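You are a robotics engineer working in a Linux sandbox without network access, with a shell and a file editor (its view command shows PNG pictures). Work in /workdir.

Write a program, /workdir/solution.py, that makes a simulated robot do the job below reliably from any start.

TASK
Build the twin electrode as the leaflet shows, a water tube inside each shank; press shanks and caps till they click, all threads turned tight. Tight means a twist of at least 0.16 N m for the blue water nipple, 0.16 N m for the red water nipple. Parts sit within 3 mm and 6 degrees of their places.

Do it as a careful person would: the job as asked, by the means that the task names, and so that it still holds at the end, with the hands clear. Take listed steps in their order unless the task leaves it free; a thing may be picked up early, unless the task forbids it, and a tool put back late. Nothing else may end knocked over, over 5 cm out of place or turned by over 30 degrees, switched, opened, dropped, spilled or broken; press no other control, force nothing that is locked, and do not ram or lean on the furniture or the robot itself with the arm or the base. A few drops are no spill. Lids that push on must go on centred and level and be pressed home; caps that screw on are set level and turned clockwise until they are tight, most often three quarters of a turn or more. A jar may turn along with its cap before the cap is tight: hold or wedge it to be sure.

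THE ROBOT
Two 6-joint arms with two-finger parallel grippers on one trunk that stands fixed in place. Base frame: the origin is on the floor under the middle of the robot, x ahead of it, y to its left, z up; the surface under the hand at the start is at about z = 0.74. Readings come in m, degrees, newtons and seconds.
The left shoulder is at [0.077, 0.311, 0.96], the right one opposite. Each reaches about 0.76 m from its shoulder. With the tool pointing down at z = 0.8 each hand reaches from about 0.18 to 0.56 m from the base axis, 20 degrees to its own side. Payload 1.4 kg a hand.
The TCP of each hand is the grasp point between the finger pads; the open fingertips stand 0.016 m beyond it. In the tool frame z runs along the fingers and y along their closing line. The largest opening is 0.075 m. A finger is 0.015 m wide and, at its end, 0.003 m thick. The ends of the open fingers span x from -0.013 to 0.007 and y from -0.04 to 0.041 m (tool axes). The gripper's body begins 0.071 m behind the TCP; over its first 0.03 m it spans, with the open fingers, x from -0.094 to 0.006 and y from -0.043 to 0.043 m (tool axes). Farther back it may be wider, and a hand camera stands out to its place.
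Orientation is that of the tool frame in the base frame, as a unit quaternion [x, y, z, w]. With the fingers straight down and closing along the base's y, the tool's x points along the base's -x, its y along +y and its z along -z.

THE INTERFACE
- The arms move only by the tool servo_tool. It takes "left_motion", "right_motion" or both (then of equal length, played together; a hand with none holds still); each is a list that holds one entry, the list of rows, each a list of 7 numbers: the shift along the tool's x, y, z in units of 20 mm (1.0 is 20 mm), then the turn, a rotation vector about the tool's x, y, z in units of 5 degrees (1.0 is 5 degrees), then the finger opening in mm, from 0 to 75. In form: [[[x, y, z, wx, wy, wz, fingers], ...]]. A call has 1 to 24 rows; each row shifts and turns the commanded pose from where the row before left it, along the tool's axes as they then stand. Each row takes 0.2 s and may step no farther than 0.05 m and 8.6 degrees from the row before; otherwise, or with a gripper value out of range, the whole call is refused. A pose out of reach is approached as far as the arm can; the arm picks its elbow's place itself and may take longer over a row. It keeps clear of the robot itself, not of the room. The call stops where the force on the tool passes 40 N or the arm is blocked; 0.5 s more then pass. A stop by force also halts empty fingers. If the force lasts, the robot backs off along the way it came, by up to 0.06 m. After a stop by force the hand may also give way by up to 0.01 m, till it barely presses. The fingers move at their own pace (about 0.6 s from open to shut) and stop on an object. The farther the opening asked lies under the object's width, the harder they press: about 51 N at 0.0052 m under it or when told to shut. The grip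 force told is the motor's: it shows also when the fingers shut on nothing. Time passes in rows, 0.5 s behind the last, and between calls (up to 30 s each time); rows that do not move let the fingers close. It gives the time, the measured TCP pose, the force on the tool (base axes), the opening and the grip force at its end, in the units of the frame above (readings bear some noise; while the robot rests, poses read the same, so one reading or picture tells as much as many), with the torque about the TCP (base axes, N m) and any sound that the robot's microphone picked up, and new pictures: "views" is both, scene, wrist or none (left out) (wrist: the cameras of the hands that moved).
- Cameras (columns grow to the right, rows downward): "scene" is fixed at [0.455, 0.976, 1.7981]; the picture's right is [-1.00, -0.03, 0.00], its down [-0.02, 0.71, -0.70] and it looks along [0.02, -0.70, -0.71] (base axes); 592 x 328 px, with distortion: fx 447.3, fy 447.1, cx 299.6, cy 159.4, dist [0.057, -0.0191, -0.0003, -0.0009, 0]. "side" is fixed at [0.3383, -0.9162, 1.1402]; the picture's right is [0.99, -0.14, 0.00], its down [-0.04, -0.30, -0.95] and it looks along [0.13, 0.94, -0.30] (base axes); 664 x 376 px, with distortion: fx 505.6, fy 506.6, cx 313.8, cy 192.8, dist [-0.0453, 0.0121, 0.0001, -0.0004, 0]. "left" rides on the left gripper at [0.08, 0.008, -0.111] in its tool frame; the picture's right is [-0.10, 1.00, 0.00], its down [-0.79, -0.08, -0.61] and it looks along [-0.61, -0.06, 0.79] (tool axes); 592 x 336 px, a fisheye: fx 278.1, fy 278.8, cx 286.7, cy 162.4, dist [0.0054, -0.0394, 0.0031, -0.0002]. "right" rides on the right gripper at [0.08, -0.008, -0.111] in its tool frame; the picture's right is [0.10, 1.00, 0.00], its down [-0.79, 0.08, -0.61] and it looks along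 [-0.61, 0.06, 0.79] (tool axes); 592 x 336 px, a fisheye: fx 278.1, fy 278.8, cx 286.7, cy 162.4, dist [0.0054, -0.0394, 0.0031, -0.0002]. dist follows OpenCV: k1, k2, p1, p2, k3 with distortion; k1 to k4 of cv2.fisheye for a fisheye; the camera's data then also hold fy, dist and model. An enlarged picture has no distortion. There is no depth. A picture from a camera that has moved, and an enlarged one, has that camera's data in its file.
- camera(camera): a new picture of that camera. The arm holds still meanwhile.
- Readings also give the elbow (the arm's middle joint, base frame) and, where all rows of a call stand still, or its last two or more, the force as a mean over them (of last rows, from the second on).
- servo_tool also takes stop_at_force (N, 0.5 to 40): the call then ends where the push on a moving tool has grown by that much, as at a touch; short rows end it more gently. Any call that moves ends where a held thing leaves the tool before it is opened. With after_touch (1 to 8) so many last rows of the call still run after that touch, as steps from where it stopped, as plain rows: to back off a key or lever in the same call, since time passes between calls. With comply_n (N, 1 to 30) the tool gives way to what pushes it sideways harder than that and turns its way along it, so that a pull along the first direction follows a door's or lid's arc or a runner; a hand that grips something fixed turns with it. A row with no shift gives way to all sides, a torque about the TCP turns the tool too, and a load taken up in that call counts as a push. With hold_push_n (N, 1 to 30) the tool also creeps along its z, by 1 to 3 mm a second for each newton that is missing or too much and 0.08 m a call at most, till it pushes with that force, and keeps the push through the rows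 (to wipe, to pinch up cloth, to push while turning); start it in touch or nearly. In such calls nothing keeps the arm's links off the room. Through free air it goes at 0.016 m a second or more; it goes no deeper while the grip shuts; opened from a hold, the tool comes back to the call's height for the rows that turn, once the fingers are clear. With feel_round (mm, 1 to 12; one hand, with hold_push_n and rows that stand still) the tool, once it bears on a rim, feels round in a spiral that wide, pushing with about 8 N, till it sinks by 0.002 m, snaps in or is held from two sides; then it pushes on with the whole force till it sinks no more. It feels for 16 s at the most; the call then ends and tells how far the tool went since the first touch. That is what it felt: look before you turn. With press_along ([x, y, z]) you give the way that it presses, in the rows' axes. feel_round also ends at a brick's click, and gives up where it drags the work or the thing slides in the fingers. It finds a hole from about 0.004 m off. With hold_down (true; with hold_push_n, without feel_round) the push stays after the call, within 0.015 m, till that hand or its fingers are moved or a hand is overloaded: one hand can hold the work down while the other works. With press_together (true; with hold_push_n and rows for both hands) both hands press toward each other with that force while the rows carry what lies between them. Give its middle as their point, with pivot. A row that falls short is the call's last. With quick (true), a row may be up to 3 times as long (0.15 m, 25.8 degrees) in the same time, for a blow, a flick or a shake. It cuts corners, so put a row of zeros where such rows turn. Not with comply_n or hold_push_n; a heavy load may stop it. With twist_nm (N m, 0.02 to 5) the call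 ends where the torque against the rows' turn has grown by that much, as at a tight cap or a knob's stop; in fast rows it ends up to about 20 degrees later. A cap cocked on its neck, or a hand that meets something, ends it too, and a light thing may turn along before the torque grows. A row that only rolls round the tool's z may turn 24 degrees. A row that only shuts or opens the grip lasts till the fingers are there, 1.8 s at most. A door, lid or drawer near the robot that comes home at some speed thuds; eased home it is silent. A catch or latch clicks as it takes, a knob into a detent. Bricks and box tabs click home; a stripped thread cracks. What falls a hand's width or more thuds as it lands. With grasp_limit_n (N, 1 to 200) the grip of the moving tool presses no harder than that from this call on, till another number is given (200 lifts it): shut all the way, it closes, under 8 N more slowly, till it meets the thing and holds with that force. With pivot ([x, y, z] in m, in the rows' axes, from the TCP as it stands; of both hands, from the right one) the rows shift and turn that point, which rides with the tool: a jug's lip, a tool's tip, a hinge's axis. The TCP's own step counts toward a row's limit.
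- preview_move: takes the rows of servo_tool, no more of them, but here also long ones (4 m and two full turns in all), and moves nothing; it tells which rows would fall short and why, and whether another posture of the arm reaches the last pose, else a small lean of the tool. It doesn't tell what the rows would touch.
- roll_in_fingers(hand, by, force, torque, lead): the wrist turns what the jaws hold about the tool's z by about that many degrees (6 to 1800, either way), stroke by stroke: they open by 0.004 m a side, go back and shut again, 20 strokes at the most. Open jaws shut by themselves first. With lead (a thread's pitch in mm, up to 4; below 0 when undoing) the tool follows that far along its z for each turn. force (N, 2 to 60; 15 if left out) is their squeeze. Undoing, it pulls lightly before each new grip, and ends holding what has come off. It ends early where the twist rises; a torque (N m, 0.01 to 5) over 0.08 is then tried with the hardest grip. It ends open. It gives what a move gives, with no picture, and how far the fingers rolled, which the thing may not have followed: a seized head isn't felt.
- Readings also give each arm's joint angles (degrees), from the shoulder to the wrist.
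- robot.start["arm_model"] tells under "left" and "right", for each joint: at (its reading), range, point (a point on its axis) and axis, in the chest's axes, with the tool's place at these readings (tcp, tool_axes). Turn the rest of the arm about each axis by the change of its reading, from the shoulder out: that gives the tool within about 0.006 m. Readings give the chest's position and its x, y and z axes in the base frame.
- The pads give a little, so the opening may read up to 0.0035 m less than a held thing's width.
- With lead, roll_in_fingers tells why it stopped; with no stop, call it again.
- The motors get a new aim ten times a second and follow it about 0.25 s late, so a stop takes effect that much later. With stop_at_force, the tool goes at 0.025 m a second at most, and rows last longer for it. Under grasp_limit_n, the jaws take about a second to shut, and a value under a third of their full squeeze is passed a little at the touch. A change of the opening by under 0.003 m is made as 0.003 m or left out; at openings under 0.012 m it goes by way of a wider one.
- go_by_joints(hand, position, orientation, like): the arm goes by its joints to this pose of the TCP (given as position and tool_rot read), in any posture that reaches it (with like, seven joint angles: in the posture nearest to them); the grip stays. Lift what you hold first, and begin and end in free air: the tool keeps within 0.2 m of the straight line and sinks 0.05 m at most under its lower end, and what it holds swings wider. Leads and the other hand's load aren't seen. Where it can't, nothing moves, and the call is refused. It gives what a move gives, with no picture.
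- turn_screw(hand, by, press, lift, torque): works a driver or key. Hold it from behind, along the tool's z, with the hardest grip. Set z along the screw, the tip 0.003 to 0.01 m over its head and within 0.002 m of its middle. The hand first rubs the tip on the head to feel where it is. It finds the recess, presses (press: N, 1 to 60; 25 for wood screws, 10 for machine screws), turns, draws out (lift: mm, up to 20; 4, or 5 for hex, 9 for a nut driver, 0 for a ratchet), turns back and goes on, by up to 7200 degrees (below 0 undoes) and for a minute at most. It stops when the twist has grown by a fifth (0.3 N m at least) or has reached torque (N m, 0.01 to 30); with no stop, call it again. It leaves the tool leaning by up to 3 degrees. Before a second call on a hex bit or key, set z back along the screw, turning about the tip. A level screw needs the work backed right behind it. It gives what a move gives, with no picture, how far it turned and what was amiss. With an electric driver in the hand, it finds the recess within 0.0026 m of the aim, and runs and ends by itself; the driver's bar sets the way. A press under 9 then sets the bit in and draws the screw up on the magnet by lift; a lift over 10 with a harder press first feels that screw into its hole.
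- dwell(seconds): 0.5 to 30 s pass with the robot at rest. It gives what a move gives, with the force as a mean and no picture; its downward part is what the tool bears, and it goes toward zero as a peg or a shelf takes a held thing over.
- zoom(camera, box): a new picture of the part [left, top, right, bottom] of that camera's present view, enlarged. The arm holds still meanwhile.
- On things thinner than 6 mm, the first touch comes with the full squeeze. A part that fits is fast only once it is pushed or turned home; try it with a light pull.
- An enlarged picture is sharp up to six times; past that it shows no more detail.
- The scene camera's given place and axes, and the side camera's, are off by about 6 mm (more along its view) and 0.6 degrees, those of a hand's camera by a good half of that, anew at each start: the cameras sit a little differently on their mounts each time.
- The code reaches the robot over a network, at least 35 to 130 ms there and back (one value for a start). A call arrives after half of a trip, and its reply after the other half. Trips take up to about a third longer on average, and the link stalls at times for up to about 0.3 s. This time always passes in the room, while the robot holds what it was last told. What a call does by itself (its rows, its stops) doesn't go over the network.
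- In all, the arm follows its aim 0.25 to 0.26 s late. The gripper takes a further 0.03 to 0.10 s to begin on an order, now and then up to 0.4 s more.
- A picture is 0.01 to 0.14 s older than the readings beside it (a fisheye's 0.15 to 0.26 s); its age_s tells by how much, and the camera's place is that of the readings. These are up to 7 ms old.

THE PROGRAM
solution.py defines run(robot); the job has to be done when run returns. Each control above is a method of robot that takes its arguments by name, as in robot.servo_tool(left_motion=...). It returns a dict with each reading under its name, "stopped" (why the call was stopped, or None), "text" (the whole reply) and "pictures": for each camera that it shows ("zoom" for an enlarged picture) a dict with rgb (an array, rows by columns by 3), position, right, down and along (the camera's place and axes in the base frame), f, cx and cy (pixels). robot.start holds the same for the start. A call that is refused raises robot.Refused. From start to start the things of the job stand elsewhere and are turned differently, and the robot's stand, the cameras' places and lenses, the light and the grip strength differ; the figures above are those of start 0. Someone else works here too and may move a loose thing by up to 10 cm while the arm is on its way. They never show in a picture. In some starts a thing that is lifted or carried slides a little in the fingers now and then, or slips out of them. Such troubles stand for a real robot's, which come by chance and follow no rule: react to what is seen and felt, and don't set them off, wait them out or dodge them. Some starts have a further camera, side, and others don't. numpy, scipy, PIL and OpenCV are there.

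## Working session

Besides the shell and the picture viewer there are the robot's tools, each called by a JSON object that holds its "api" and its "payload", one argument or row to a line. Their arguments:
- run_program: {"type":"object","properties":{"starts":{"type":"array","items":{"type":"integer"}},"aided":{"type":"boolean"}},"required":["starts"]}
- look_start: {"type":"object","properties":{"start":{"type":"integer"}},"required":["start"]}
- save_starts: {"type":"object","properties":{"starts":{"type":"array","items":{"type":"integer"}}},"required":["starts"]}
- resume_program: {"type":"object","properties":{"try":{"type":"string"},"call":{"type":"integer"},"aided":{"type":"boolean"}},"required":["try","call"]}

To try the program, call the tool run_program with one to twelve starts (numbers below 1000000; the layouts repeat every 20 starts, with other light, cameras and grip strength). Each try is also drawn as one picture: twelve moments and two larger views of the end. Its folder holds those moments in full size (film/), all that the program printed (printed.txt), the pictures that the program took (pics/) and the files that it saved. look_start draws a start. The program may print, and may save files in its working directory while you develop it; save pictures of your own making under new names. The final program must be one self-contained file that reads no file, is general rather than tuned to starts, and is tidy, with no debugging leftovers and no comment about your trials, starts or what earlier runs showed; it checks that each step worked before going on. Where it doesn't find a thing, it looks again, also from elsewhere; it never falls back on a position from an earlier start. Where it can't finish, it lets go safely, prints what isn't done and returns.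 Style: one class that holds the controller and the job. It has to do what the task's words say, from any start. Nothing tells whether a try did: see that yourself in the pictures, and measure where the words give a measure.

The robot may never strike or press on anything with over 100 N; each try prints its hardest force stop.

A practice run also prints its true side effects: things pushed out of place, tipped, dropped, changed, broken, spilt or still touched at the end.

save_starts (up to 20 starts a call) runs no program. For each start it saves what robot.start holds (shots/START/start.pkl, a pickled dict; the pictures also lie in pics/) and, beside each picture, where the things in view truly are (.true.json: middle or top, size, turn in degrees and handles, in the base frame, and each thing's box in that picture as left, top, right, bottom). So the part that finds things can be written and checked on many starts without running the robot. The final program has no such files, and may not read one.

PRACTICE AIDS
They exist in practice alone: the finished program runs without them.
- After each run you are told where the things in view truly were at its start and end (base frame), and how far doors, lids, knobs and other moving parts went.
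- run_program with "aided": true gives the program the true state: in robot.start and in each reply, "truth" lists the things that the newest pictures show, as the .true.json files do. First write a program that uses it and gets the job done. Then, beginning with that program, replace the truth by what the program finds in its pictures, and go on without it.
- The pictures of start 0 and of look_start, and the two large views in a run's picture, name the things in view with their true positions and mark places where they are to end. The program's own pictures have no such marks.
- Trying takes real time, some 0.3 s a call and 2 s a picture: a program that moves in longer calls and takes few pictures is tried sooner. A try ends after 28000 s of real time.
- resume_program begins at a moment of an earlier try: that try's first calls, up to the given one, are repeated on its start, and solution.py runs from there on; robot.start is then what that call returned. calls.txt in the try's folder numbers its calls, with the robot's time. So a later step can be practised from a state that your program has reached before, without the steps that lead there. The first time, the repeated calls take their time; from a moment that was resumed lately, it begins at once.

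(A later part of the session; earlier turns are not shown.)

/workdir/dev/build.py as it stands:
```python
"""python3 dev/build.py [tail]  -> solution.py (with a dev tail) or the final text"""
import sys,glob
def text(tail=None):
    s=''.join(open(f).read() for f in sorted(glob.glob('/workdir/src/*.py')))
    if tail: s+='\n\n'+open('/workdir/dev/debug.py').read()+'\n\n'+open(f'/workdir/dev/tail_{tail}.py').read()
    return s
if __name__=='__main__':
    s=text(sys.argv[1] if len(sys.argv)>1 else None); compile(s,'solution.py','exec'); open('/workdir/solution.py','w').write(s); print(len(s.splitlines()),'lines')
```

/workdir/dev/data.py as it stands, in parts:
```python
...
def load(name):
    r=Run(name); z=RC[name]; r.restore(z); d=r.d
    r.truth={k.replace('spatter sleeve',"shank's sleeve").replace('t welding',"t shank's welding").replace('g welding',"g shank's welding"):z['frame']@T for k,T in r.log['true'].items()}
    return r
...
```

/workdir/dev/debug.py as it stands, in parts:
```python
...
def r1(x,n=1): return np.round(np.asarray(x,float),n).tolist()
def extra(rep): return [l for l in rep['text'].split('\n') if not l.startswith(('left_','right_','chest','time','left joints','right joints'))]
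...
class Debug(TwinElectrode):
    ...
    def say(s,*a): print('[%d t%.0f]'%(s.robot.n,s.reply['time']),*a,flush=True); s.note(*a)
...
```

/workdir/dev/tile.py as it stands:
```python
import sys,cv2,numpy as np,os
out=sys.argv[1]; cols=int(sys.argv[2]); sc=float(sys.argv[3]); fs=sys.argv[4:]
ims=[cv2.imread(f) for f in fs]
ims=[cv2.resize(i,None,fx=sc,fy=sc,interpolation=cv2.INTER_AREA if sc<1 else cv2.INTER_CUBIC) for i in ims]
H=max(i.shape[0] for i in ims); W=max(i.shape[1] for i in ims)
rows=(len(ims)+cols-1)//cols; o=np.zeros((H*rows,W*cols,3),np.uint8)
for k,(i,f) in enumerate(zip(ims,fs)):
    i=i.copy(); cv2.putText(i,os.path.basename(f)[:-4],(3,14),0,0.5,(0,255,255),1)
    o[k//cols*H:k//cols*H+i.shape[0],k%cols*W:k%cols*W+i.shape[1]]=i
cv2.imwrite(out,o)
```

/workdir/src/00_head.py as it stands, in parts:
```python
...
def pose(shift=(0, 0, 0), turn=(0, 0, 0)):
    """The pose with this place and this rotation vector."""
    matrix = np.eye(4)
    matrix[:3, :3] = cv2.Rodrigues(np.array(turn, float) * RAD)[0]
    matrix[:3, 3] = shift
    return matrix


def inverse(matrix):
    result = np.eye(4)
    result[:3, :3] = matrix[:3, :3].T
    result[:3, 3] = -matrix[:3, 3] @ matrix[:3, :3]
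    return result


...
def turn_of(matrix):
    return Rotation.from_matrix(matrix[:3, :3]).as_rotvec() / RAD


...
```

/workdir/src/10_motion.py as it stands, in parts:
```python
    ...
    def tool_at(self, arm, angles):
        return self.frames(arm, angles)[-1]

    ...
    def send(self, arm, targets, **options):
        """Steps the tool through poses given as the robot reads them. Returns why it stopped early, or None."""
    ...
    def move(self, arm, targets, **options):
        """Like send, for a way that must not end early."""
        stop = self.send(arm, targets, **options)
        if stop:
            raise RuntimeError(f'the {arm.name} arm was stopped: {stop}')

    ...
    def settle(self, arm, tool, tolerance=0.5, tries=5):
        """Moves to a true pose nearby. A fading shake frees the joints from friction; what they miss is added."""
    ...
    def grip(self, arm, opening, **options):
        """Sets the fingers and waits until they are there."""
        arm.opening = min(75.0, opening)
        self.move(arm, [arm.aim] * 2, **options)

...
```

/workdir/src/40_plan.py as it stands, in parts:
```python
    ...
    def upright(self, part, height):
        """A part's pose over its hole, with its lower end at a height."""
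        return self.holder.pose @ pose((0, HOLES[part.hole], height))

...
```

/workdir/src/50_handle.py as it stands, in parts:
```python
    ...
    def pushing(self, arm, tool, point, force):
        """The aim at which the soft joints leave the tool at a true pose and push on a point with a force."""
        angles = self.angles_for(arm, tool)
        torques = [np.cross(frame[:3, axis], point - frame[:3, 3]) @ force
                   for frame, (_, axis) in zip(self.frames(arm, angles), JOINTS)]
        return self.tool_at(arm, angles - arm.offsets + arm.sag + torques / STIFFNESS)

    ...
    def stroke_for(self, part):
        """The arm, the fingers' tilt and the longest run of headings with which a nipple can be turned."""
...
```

{"api": "resume_program", "payload": {
  "try": "013_start0",
  "call": 190,
  "aided": true
}}

```text
start 0: the program ran to its end; ended at 349 s after 6 calls; force stops 0; side effects: twin in is still touched; picture: runs/014_start0/film.png
truly, at the start (base frame, m): long water tube middle [0.417, 0.211, 0.791], turned -100.0 degrees; spatter sleeve middle [0.367, 0.345, 0.752], turned -39.0 degrees; short water tube middle [0.601, -0.274, 0.779], turned -83.0 degrees; spatter sleeve middle [0.44, -0.18, 0.752], turned -46.0 degrees; long shank middle [0.651, 0.148, 0.752], turned 164.0 degrees; welding cap middle [0.633, 0.402, 0.748], turned 121.0 degrees; blue water nipple middle [0.567, 0.334, 0.753], turned -104.0 degrees; blue dust cap middle [0.498, 0.275, 0.75], turned -81.0 degrees; short shank middle [0.517, -0.164, 0.752], turned 148.0 degrees; welding cap middle [0.556, -0.353, 0.748], turned -149.0 degrees; red water nipple middle [0.669, -0.158, 0.753], turned -173.0 degrees; red dust cap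 middle [0.346, -0.24, 0.75], turned -51.0 degrees; long shank block middle [0.417, 0.211, 0.75], turned -100.0 degrees
truly, at the end (base frame, m): long water tube middle [0.417, 0.211, 0.791], turned -100.0 degrees; spatter sleeve middle [0.367, 0.345, 0.752], turned -39.0 degrees; short water tube middle [0.601, -0.274, 0.779], turned -83.0 degrees; spatter sleeve middle [0.44, -0.18, 0.752], turned -46.0 degrees; long shank middle [0.651, 0.148, 0.752], turned 164.0 degrees; welding cap middle [0.633, 0.402, 0.748], turned 121.0 degrees; blue water nipple middle [0.525, 0.09, 0.802], turned 173.0 degrees; blue dust cap middle [0.498, 0.275, 0.75], turned -81.0 degrees; short shank middle [0.517, -0.164, 0.752], turned 148.0 degrees; welding cap middle [0.556, -0.353, 0.748], turned -149.0 degrees; red water nipple middle [0.669, -0.158, 0.753], turned -173.0 degrees; red dust cap middle [0.346, -0.24, 0.75], turned -51.0 degrees; long shank block middle [0.417, 0.211, 0.75], turned -100.0 degrees; leaflet middle [0.844, 0.047, 0.873], turned -87.0 degrees; short shank block middle [0.601, -0.274, 0.75], turned -83.0 degrees
[194 t344] force 20 0.2 w 24.5 17.2 M [-0.03, -0.01, -0.03]
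[195 t348]  M [0.04, 0.04, -0.04] F [-2.2, 0.8, 1.1] heading [1.2, -3.0, -89.7] []
k (most recent call last):
  File "solution.py", line 1361, in run
    try: d.main()
         ~~~~~~^^
  File "solution.py", line 1385, in main
    s.glide(a,a.pose); s.grip(a,p.width+10); s.move(a,s.between(a.aim,way[0],5)); s.settle(a,at@k.grips[0],1,2)
    ~~~~~~~^^^^^^^^^^
  File "solution.py", line 332, in glide
    self.move(arm, self.between(arm.aim, aim, stride), **options)
    ~~~~~~~~~^^^^^^^^^^^^^^^^^^^^^^^^^^^^^^^^^^^^^^^^^^^^^^^^^^^^
  File "solution.py", line 320, in move
    raise RuntimeError(f'the {arm.name} arm was stopped: {stop}')
RuntimeError: the left arm was stopped: stopped in row 2 (left hand): the held thing left the tool; the commanded pose is now the measured one

real 8 s, cpu 0 s, sim 349 s, calls 196, pics 0
```

View /workdir/runs/014_start0/film.png

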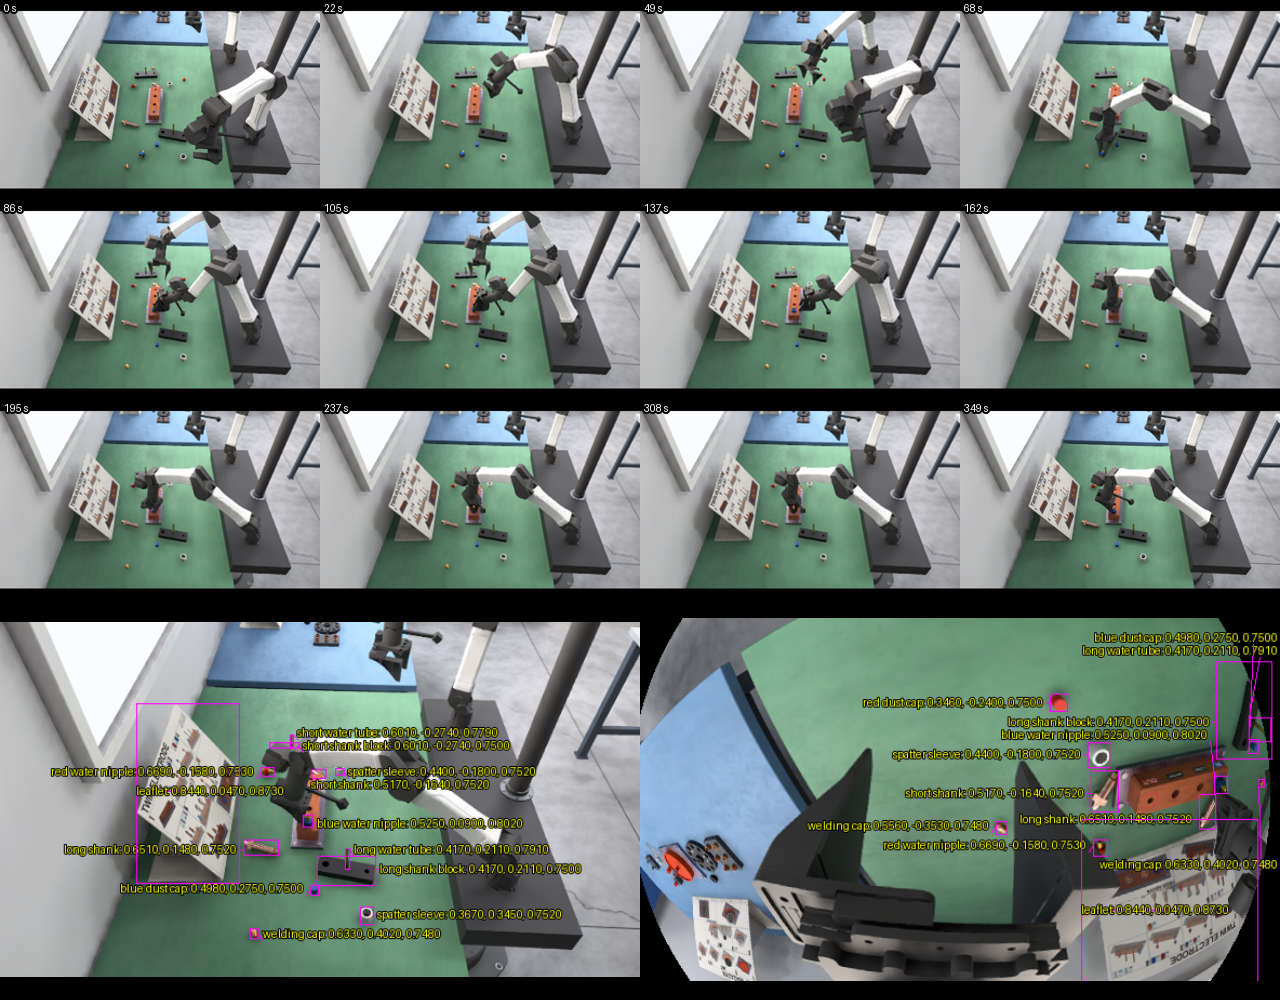

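```bash
cd /workdir; cat runs/014_start0/notes.txt | cut -c1-200 | head; python3 - <<'E'
import pickle
z=pickle.load(open('/workdir/runs/014_start0/log.pkl','rb'))
for n,name,k,r in z['calls']:
    print(n,name,{a:b for a,b in k.items() if 'motion' not in a},len(k['left_motion'][0]),r['left_position'],r['left_width'],r['left_grasp_force'],r['left_ft_force'],r['left_moment'])
E
```

```text
[194 t344] force 20 0.2 w 24.5 17.2 M [-0.03, -0.01, -0.03]
[195 t348]  M [0.04, 0.04, -0.04] F [-2.2, 0.8, 1.1] heading [1.2, -3.0, -89.7] []
[196 t348]   < stopped in row 2 (left hand): the held thing left the tool; the commanded pose is now the measured one
[196 t349] Traceback (most recent call last):
  File "solution.py", line 1361, in run
    try: d.main()
         ~~~~~~^^
  File "solution.py", line 1385, in main
    s.glide(a,a.pose); s.grip(a,p.width+10); s.move(a,s.between(a.aim,way[0],5)); s.settle(a,at@k.grips[0],1,2)
    ~~~~~~~^^^^^^^^^^
191 servo_tool {'views': 'none'} 8 [0.5228, 0.0824, 0.8105] 0.0362 0.8 [1.5, -1.4, 1.1] [-0.01, 0.04, 0.0]
192 servo_tool {'views': 'none'} 8 [0.5281, 0.0856, 0.811] 0.036 0.5 [1.6, -2.0, 2.4] [0.05, 0.11, 0.0]
193 servo_tool {'views': 'none'} 8 [0.5298, 0.0875, 0.8111] 0.036 0.0 [-0.6, 0.7, -0.4] [-0.03, 0.0, 0.01]
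194 servo_tool {'views': 'none', 'grasp_limit_n': 20} 2 [0.5275, 0.0884, 0.8106] 0.0245 17.2 [-3.3, 0.7, 0.2] [-0.03, -0.01, -0.03]
195 servo_tool {'views': 'none', 'twist_nm': 0.2} 16 [0.5355, 0.0846, 0.8109] 0.0208 19.6 [-2.2, 0.8, 1.1] [0.04, 0.04, -0.04]
196 servo_tool {'views': 'none'} 2 [0.5432, 0.0835, 0.8125] 0.005 0.1 [-1.9, 2.0, -0.4] [-0.11, 0.01, 0.07]
```

```bash
cd /workdir; cat > dev/tail_x.py <<'E'
SAVED=('013_start0',174)
class Test(Verbose):
    def main(s):
        p=s.parts[0]; p.pose=s.upright(p,42)
        k=s.stroke_for(p); a=k.arm; at=pose(p.pose[:3,3]); grips=[g@pose((3,0,0)) for g in k.grips]
        for f in (200,200):
            s.settle(a,at@grips[0],1,3)
            s.grip(a,0,grasp_limit_n=f); s.say('force',f,'w',a.width,s.reply[a.name+'_grasp_force'],'M',r1(a.moment,2))
            way=[s.pushing(a,at@g,p.pose[:3,3],(0,0,-2)) for g in grips]
            for w,g in zip(way[1:],grips[1:]):
                stop=s.send(a,[w]); e=inverse(at@g)@a.pose
                s.say('w',a.width,'M',r1(a.moment,2),'F',r1(a.force,0),'err',r1(e[:3,3]),r1(turn_of(e)),*extra(s.reply))
                if stop or 'crack' in s.reply['text']: return
            s.send(a,[s.tool_at(a,a.angles-a.offsets)]); s.grip(a,p.width+10); s.move(a,way[::-1])
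E
python3 dev/build.py x
```

```text
1387 lines
```

{"api": "resume_program", "payload": {
  "try": "013_start0",
  "call": 174
}}

```text
start 0: the program ran to its end; ended at 372 s after 64 calls; force stops 0; side effects: none; picture: runs/015_start0/film.png
truly, at the start (base frame, m): long water tube middle [0.417, 0.211, 0.791], turned -100.0 degrees; spatter sleeve middle [0.367, 0.345, 0.752], turned -39.0 degrees; short water tube middle [0.601, -0.274, 0.779], turned -83.0 degrees; spatter sleeve middle [0.44, -0.18, 0.752], turned -46.0 degrees; long shank middle [0.651, 0.148, 0.752], turned 164.0 degrees; welding cap middle [0.633, 0.402, 0.748], turned 121.0 degrees; blue water nipple middle [0.567, 0.334, 0.753], turned -104.0 degrees; blue dust cap middle [0.498, 0.275, 0.75], turned -81.0 degrees; short shank middle [0.517, -0.164, 0.752], turned 148.0 degrees; welding cap middle [0.556, -0.353, 0.748], turned -149.0 degrees; red water nipple middle [0.669, -0.158, 0.753], turned -173.0 degrees; red dust cap middle [0.346, -0.24, 0.75], turned -51.0 degrees; long shank block middle [0.417, 0.211, 0.75], turned -100.0 degrees
truly, at the end (base frame, m): long water tube middle [0.417, 0.211, 0.791], turned -100.0 degrees; spatter sleeve middle [0.367, 0.345, 0.752], turned -39.0 degrees; short water tube middle [0.601, -0.274, 0.779], turned -83.0 degrees; spatter sleeve middle [0.44, -0.18, 0.752], turned -46.0 degrees; long shank middle [0.651, 0.148, 0.752], turned 164.0 degrees; welding cap middle [0.633, 0.402, 0.748], turned 121.0 degrees; blue water nipple middle [0.525, 0.09, 0.802], turned 173.0 degrees; blue dust cap middle [0.498, 0.275, 0.75], turned -81.0 degrees; short shank middle [0.517, -0.164, 0.752], turned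 148.0 degrees; welding cap middle [0.556, -0.353, 0.748], turned -149.0 degrees; red water nipple middle [0.669, -0.158, 0.753], turned -173.0 degrees; red dust cap middle [0.346, -0.24, 0.75], turned -51.0 degrees; long shank block middle [0.417, 0.211, 0.75], turned -100.0 degrees; leaflet middle [0.844, 0.047, 0.873], turned -87.0 degrees; short shank block middle [0.601, -0.274, 0.75], turned -83.0 degrees
t345] w 24.8 M [0.05, -0.02, 0.23] F [4.0, -2.0, 5.0] err [0.5, 0.2, 0.4] [-0.0, 0.2, -0.8]
[212 t346] w 24.8 M [-0.17, -0.11, 0.24] F [-7.0, -0.0, 3.0] err [1.1, 0.3, 0.9] [-0.4, 0.2, -1.5]
[213 t347] w 24.8 M [-0.12, -0.07, 0.26] F [-3.0, -0.0, 3.0] err [1.2, 0.5, 0.7] [-0.5, 0.2, -1.9]
[214 t348] w 24.8 M [-0.1, -0.13, 0.34] F [-5.0, -0.0, 2.0] err [0.9, 0.8, 0.8] [-0.7, 0.2, -2.2]
[215 t349] w 24.8 M [0.17, 0.17, 0.32] F [-5.0, -0.0, 5.0] err [0.7, 0.7, 0.7] [-0.7, 0.2, -2.6]
[216 t349] w 24.5 M [0.04, 0.19, 0.3] F [3.0, -4.0, 3.0] err [-0.4, 1.2, 0.6] [-0.8, 0.1, -2.1]
[217 t350] w 24.0 M [0.02, 0.0, 0.42] F [2.0, -3.0, 4.0] err [-1.2, 0.9, 0.6] [-0.9, -0.1, -2.8]
[218 t351] w 24.299999999999997 M [0.03, -0.07, 0.66] F [-4.0, -1.0, 4.0] err [-1.6, 1.1, 1.2] [-1.0, -0.2, -4.4]
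[219 t352] w 24.5 M [0.26, 0.35, 0.69] F [8.0, -7.0, 4.0] err [-2.4, 1.3, 0.6] [-0.7, -0.4, -4.0]
[220 t353] w 24.5 M [0.09, 0.12, 0.5] F [-4.0, 0.0, 1.0] err [-3.2, 1.5, 1.3] [-0.5, -0.4, -3.5]
[221 t353] w 24.299999999999997 M [0.14, 0.14, 0.33] F [2.0, -3.0, 4.0] err [-3.8, 1.4, 1.1] [-0.3, -0.6, -3.2]
[222 t354] w 24.0 M [0.1, 0.2, 0.3] F [6.0, -4.0, 5.0] err [-5.1, 1.6, 1.0] [-0.3, -1.0, -3.1]
[223 t355] w 24.0 M [0.07, 0.1, 0.71] F [4.0, -3.0, 4.0] err [-5.4, 1.3, 1.2] [-0.6, -1.1, -4.9]
[224 t356] w 24.299999999999997 M [0.14, 0.1, 0.6] F [-4.0, -1.0, 2.0] err [-6.0, 1.6, 1.9] [-0.6, -0.9, -5.1]
[225 t356] w 24.5 M [0.04, 0.08, 0.56] F [-3.0, -2.0, 2.0] err [-6.9, 2.0, 1.9] [-0.5, -1.4, -4.1]
[226 t357] w 24.299999999999997 M [-0.12, 0.03, 0.36] F [-1.0, -1.0, 3.0] err [-7.2, 2.1, 1.9] [-0.5, -1.5, -3.6]
[227 t358] w 24.0 M [-0.14, -0.09, 0.35] F [-9.0, 2.0, 2.0] err [-6.8, 1.7, 2.2] [-0.3, -1.5, -3.3]
[228 t359] w 24.0 M [0.06, 0.02, 0.61] F [-7.0, 1.0, 2.0] err [-7.1, 2.0, 2.1] [-0.5, -1.8, -5.0]
[229 t360] w 24.299999999999997 M [-0.14, -0.11, 0.57] F [7.0, -4.0, 2.0] err [-7.6, 0.6, 1.6] [-0.6, -2.0, -4.2]
[230 t361] w 24.5 M [-0.04, 0.01, 0.47] F [-4.0, -1.0, 2.0] err [-6.1, 2.1, 1.9] [-0.3, -1.7, -4.1]
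[231 t362] w 24.299999999999997 M [-0.15, 0.01, 0.36] F [2.0, -3.0, 4.0] err [-6.1, 1.8, 1.5] [-0.2, -1.9, -3.4]
[232 t362] w 24.0 M [-0.01, -0.06, 0.4] F [-6.0, 1.0, 1.0] err [-5.4, 2.0, 1.4] [-0.5, -1.6, -3.2]
[233 t363] w 24.0 M [-0.04, -0.01, 0.64] F [4.0, -4.0, 3.0] err [-5.5, 2.0, 0.9] [-0.6, -1.8, -4.8]
[234 t364] w 24.299999999999997 M [-0.1, 0.01, 0.58] F [3.0, -4.0, 4.0] err [-4.3, 1.7, 0.9] [-0.6, -1.7, -4.9]
real 59 s, cpu 0 s, sim 372 s, calls 238, pics 0
```

```bash
cd /workdir; head -38 runs/015_start0/notes.txt | cut -c1-120; grep -c crack runs/015_start0/notes.txt
```

```text
[178 t309] force 200 w 24.5 51.1 M [-0.08, -0.1, 0.01]
[179 t310] w 24.5 M [-0.09, -0.03, 0.12] F [-8.0, 5.0, 3.0] err [1.3, 1.2, 0.7] [-0.4, 0.1, -0.5]
[180 t310] w 24.5 M [-0.17, -0.13, 0.08] F [0.0, -1.0, 3.0] err [0.2, 0.5, 0.3] [-0.3, 0.3, -0.2]
[181 t311] w 24.5 M [-0.04, 0.0, 0.1] F [6.0, -3.0, 4.0] err [1.0, 0.2, -0.2] [-0.2, 0.3, -0.3]
[182 t312] w 24.299999999999997 M [-0.14, -0.12, 0.09] F [-5.0, 2.0, 3.0] err [0.5, 0.4, 0.8] [-0.3, 0.4, -0.5]
[183 t313] w 24.299999999999997 M [0.04, 0.02, 0.07] F [2.0, -1.0, 4.0] err [0.6, 0.3, 0.5] [-0.1, 0.4, -0.4]
[184 t314] w 24.299999999999997 M [0.09, 0.06, 0.1] F [3.0, -2.0, 4.0] err [0.7, 0.3, 0.5] [-0.2, 0.5, -0.8]
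[185 t314] w 24.299999999999997 M [0.21, 0.17, 0.18] F [3.0, -1.0, 4.0] err [0.7, 0.1, 0.4] [-0.1, 0.6, -1.4]
[186 t315] w 24.299999999999997 M [0.07, 0.1, 0.14] F [2.0, -1.0, 2.0] err [0.9, -0.4, 0.4] [-0.1, 0.5, -1.2]
[187 t316] w 24.299999999999997 M [-0.07, 0.24, 0.17] F [-9.0, 3.0, 3.0] err [1.5, -0.6, 0.9] [-0.3, 0.5, -1.8]
[188 t317] w 24.299999999999997 M [-0.09, 0.08, 0.18] F [-9.0, 4.0, 4.0] err [0.9, -0.2, 0.8] [-0.2, 0.4, -1.7]
[189 t318] w 24.299999999999997 M [-0.13, -0.01, 0.11] F [-4.0, 1.0, 1.0] err [1.1, -0.6, 0.5] [-0.0, 0.4, -1.3]
[190 t318] w 24.299999999999997 M [-0.02, 0.21, 0.19] F [-3.0, 1.0, 2.0] err [1.1, -0.6, 0.7] [-0.0, 0.3, -1.5]
[191 t319] w 24.299999999999997 M [0.02, 0.17, 0.16] F [0.0, 0.0, 2.0] err [1.0, -0.8, 0.5] [0.1, 0.3, -1.6]
[192 t320] w 24.299999999999997 M [0.11, 0.14, 0.15] F [-2.0, 0.0, 2.0] err [0.1, 0.7, 0.4] [0.2, 0.1, -1.4]
[193 t321] w 24.299999999999997 M [-0.12, 0.05, 0.09] F [-9.0, 3.0, 2.0] err [0.6, -1.3, 0.8] [0.1, 0.2, -1.2]
[194 t322] w 24.299999999999997 M [-0.05, 0.24, 0.2] F [-5.0, 1.0, 3.0] err [0.6, -1.2, 0.8] [0.1, 0.1, -1.9]
[195 t323] w 24.299999999999997 M [-0.05, 0.05, 0.18] F [-10.0, 3.0, 4.0] err [0.5, -1.6, 1.0] [0.2, 0.2, -2.0]
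[196 t324] w 24.299999999999997 M [0.11, 0.11, 0.27] F [1.0, -1.0, 4.0] err [0.1, -1.1, 0.7] [0.3, -0.0, -2.1]
[197 t324] w 24.299999999999997 M [-0.05, 0.04, 0.25] F [-3.0, 1.0, 2.0] err [0.3, -1.1, 0.5] [0.3, -0.0, -2.3]
[198 t325] w 24.299999999999997 M [-0.03, 0.25, 0.33] F [-7.0, 2.0, 3.0] err [-0.1, -1.8, 0.5] [0.3, -0.1, -2.2]
[199 t326] w 24.299999999999997 M [-0.07, 0.07, 0.2] F [-4.0, 1.0, 2.0] err [-0.2, -1.1, 0.9] [0.3, -0.2, -2.0]
[200 t327] w 24.299999999999997 M [-0.01, 0.15, 0.27] F [-10.0, 4.0, 4.0] err [-0.4, -1.4, 1.3] [0.4, -0.4, -1.9]
[201 t328] w 24.299999999999997 M [-0.03, 0.09, 0.25] F [-4.0, 1.0, 2.0] err [-0.3, -1.0, 0.9] [0.4, -0.5, -2.0]
[202 t328] w 24.5 M [0.01, 0.6, 0.29] F [6.0, -2.0, 3.0] err [-0.9, -0.9, 0.4] [0.2, -0.7, -2.5]
[210 t345] force 200 w 24.8 50.6 M [0.01, 0.09, -0.02]
[211 t345] w 24.8 M [0.05, -0.02, 0.23] F [4.0, -2.0, 5.0] err [0.5, 0.2, 0.4] [-0.0, 0.2, -0.8]
[212 t346] w 24.8 M [-0.17, -0.11, 0.24] F [-7.0, -0.0, 3.0] err [1.1, 0.3, 0.9] [-0.4, 0.2, -1.5]
[213 t347] w 24.8 M [-0.12, -0.07, 0.26] F [-3.0, -0.0, 3.0] err [1.2, 0.5, 0.7] [-0.5, 0.2, -1.9]
[214 t348] w 24.8 M [-0.1, -0.13, 0.34] F [-5.0, -0.0, 2.0] err [0.9, 0.8, 0.8] [-0.7, 0.2, -2.2]
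[215 t349] w 24.8 M [0.17, 0.17, 0.32] F [-5.0, -0.0, 5.0] err [0.7, 0.7, 0.7] [-0.7, 0.2, -2.6]
[216 t349] w 24.5 M [0.04, 0.19, 0.3] F [3.0, -4.0, 3.0] err [-0.4, 1.2, 0.6] [-0.8, 0.1, -2.1]
[217 t350] w 24.0 M [0.02, 0.0, 0.42] F [2.0, -3.0, 4.0] err [-1.2, 0.9, 0.6] [-0.9, -0.1, -2.8]
[218 t351] w 24.299999999999997 M [0.03, -0.07, 0.66] F [-4.0, -1.0, 4.0] err [-1.6, 1.1, 1.2] [-1.0, -0.2, -4.4]
[219 t352] w 24.5 M [0.26, 0.35, 0.69] F [8.0, -7.0, 4.0] err [-2.4, 1.3, 0.6] [-0.7, -0.4, -4.0]
[220 t353] w 24.5 M [0.09, 0.12, 0.5] F [-4.0, 0.0, 1.0] err [-3.2, 1.5, 1.3] [-0.5, -0.4, -3.5]
[221 t353] w 24.299999999999997 M [0.14, 0.14, 0.33] F [2.0, -3.0, 4.0] err [-3.8, 1.4, 1.1] [-0.3, -0.6, -3.2]
[222 t354] w 24.0 M [0.1, 0.2, 0.3] F [6.0, -4.0, 5.0] err [-5.1, 1.6, 1.0] [-0.3, -1.0, -3.1]
0
```

```bash
cd /workdir; ls pics | head -20; ls runs | tr '\n' ' '; ls dev/*.png
```

```text
002_start0 003_start0 004_start0 005_start0 005_start1 005_start12 005_start9 006_start0 007_start0 007_start2 008_start21 008_start24 008_start25 008_start26 008_start29 008_start30 008_start33 008_start34 008_start35 008_start38 009_start0 009_start21 010_start0 010_start21 010_start47 011_start0 012_start0 013_start0 014_start0 015_start0 dev/sheet_scene0.png
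dev/sheet_scene1.png
dev/sheet_side0.png
dev/sheet_side1.png
dev/t.png
dev/t2.png
```

```bash
cd /workdir; ls -la runs/00[2-4]_start0/pics | head -60
```

```text
runs/002_start0/pics:
total 3900
drwxr-xr-x 2 agent agent   4096 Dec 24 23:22 .
drwxr-xr-x 4 agent agent   4096 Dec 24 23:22 ..
-rw-r--r-- 1 agent agent    276 Jan  1  1970 000_left.json
-rw-r--r-- 1 agent agent 300040 Jan  1  1970 000_left.png
-rw-r--r-- 1 agent agent    272 Jan  1  1970 000_right.json
-rw-r--r-- 1 agent agent 227045 Jan  1  1970 000_right.png
-rw-r--r-- 1 agent agent    276 Jan  1  1970 000_scene.json
-rw-r--r-- 1 agent agent 266945 Jan  1  1970 000_scene.png
-rw-r--r-- 1 agent agent    277 Jan  1  1970 000_side.json
-rw-r--r-- 1 agent agent 341386 Jan  1  1970 000_side.png
-rw-r--r-- 1 agent agent    199 Jan  1  1970 001_zoom.json
-rw-r--r-- 1 agent agent 376597 Jan  1  1970 001_zoom.png
-rw-r--r-- 1 agent agent    200 Jan  1  1970 002_zoom.json
-rw-r--r-- 1 agent agent 405291 Jan  1  1970 002_zoom.png
-rw-r--r-- 1 agent agent    200 Jan  1  1970 003_zoom.json
-rw-r--r-- 1 agent agent 373663 Jan  1  1970 003_zoom.png
-rw-r--r-- 1 agent agent    199 Jan  1  1970 004_zoom.json
-rw-r--r-- 1 agent agent 395980 Jan  1  1970 004_zoom.png
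-rw-r--r-- 1 agent agent    200 Jan  1  1970 005_zoom.json
-rw-r--r-- 1 agent agent 360092 Jan  1  1970 005_zoom.png
-rw-r--r-- 1 agent agent    196 Jan  1  1970 006_zoom.json
-rw-r--r-- 1 agent agent 343633 Jan  1  1970 006_zoom.png
-rw-r--r-- 1 agent agent    197 Jan  1  1970 007_zoom.json
-rw-r--r-- 1 agent agent 273529 Jan  1  1970 007_zoom.png
-rw-r--r-- 1 agent agent    198 Jan  1  1970 008_zoom.json
-rw-r--r-- 1 agent agent 251174 Jan  1  1970 008_zoom.png

runs/003_start0/pics:
total 4108
drwxr-xr-x 2 agent agent   4096 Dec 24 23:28 .
drwxr-xr-x 4 agent agent   4096 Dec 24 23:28 ..
-rw-r--r-- 1 agent agent    276 Jan  1  1970 000_left.json
-rw-r--r-- 1 agent agent 300040 Jan  1  1970 000_left.png
-rw-r--r-- 1 agent agent    272 Jan  1  1970 000_right.json
-rw-r--r-- 1 agent agent 227045 Jan  1  1970 000_right.png
-rw-r--r-- 1 agent agent    276 Jan  1  1970 000_scene.json
-rw-r--r-- 1 agent agent 266945 Jan  1  1970 000_scene.png
-rw-r--r-- 1 agent agent    277 Jan  1  1970 000_side.json
-rw-r--r-- 1 agent agent 341386 Jan  1  1970 000_side.png
-rw-r--r-- 1 agent agent    275 Jan  1  1970 048_left.json
-rw-r--r-- 1 agent agent 317926 Jan  1  1970 048_left.png
-rw-r--r-- 1 agent agent    198 Jan  1  1970 049_zoom.json
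-rw-r--r-- 1 agent agent 543658 Jan  1  1970 049_zoom.png
-rw-r--r-- 1 agent agent    274 Jan  1  1970 053_left.json
-rw-r--r-- 1 agent agent 316362 Jan  1  1970 053_left.png
-rw-r--r-- 1 agent agent    195 Jan  1  1970 054_zoom.json
-rw-r--r-- 1 agent agent 556111 Jan  1  1970 054_zoom.png
-rw-r--r-- 1 agent agent    274 Jan  1  1970 057_left.json
-rw-r--r-- 1 agent agent 319920 Jan  1  1970 057_left.png
-rw-r--r-- 1 agent agent    197 Jan  1  1970 058_zoom.json
-rw-r--r-- 1 agent agent 554942 Jan  1  1970 058_zoom.png
-rw-r--r-- 1 agent agent    198 Jan  1  1970 059_zoom.json
-rw-r--r-- 1 agent agent 384977 Jan  1  1970 059_zoom.png

runs/004_start0/pics:
total 7852
drwxr-xr-x 2 agent agent   4096 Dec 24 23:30 .
drwxr-xr-x 4 agent agent   4096 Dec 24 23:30 ..
```

```bash
cd /workdir; python3 dev/tile.py dev/t.png 4 0.5 runs/002_start0/pics/00*_zoom.png runs/003_start0/pics/0[45]*_zoom.png; python3 -c "
import cv2;print(cv2.imread('/workdir/dev/t.png').shape)"
```

```text
(888, 1328, 3)
```

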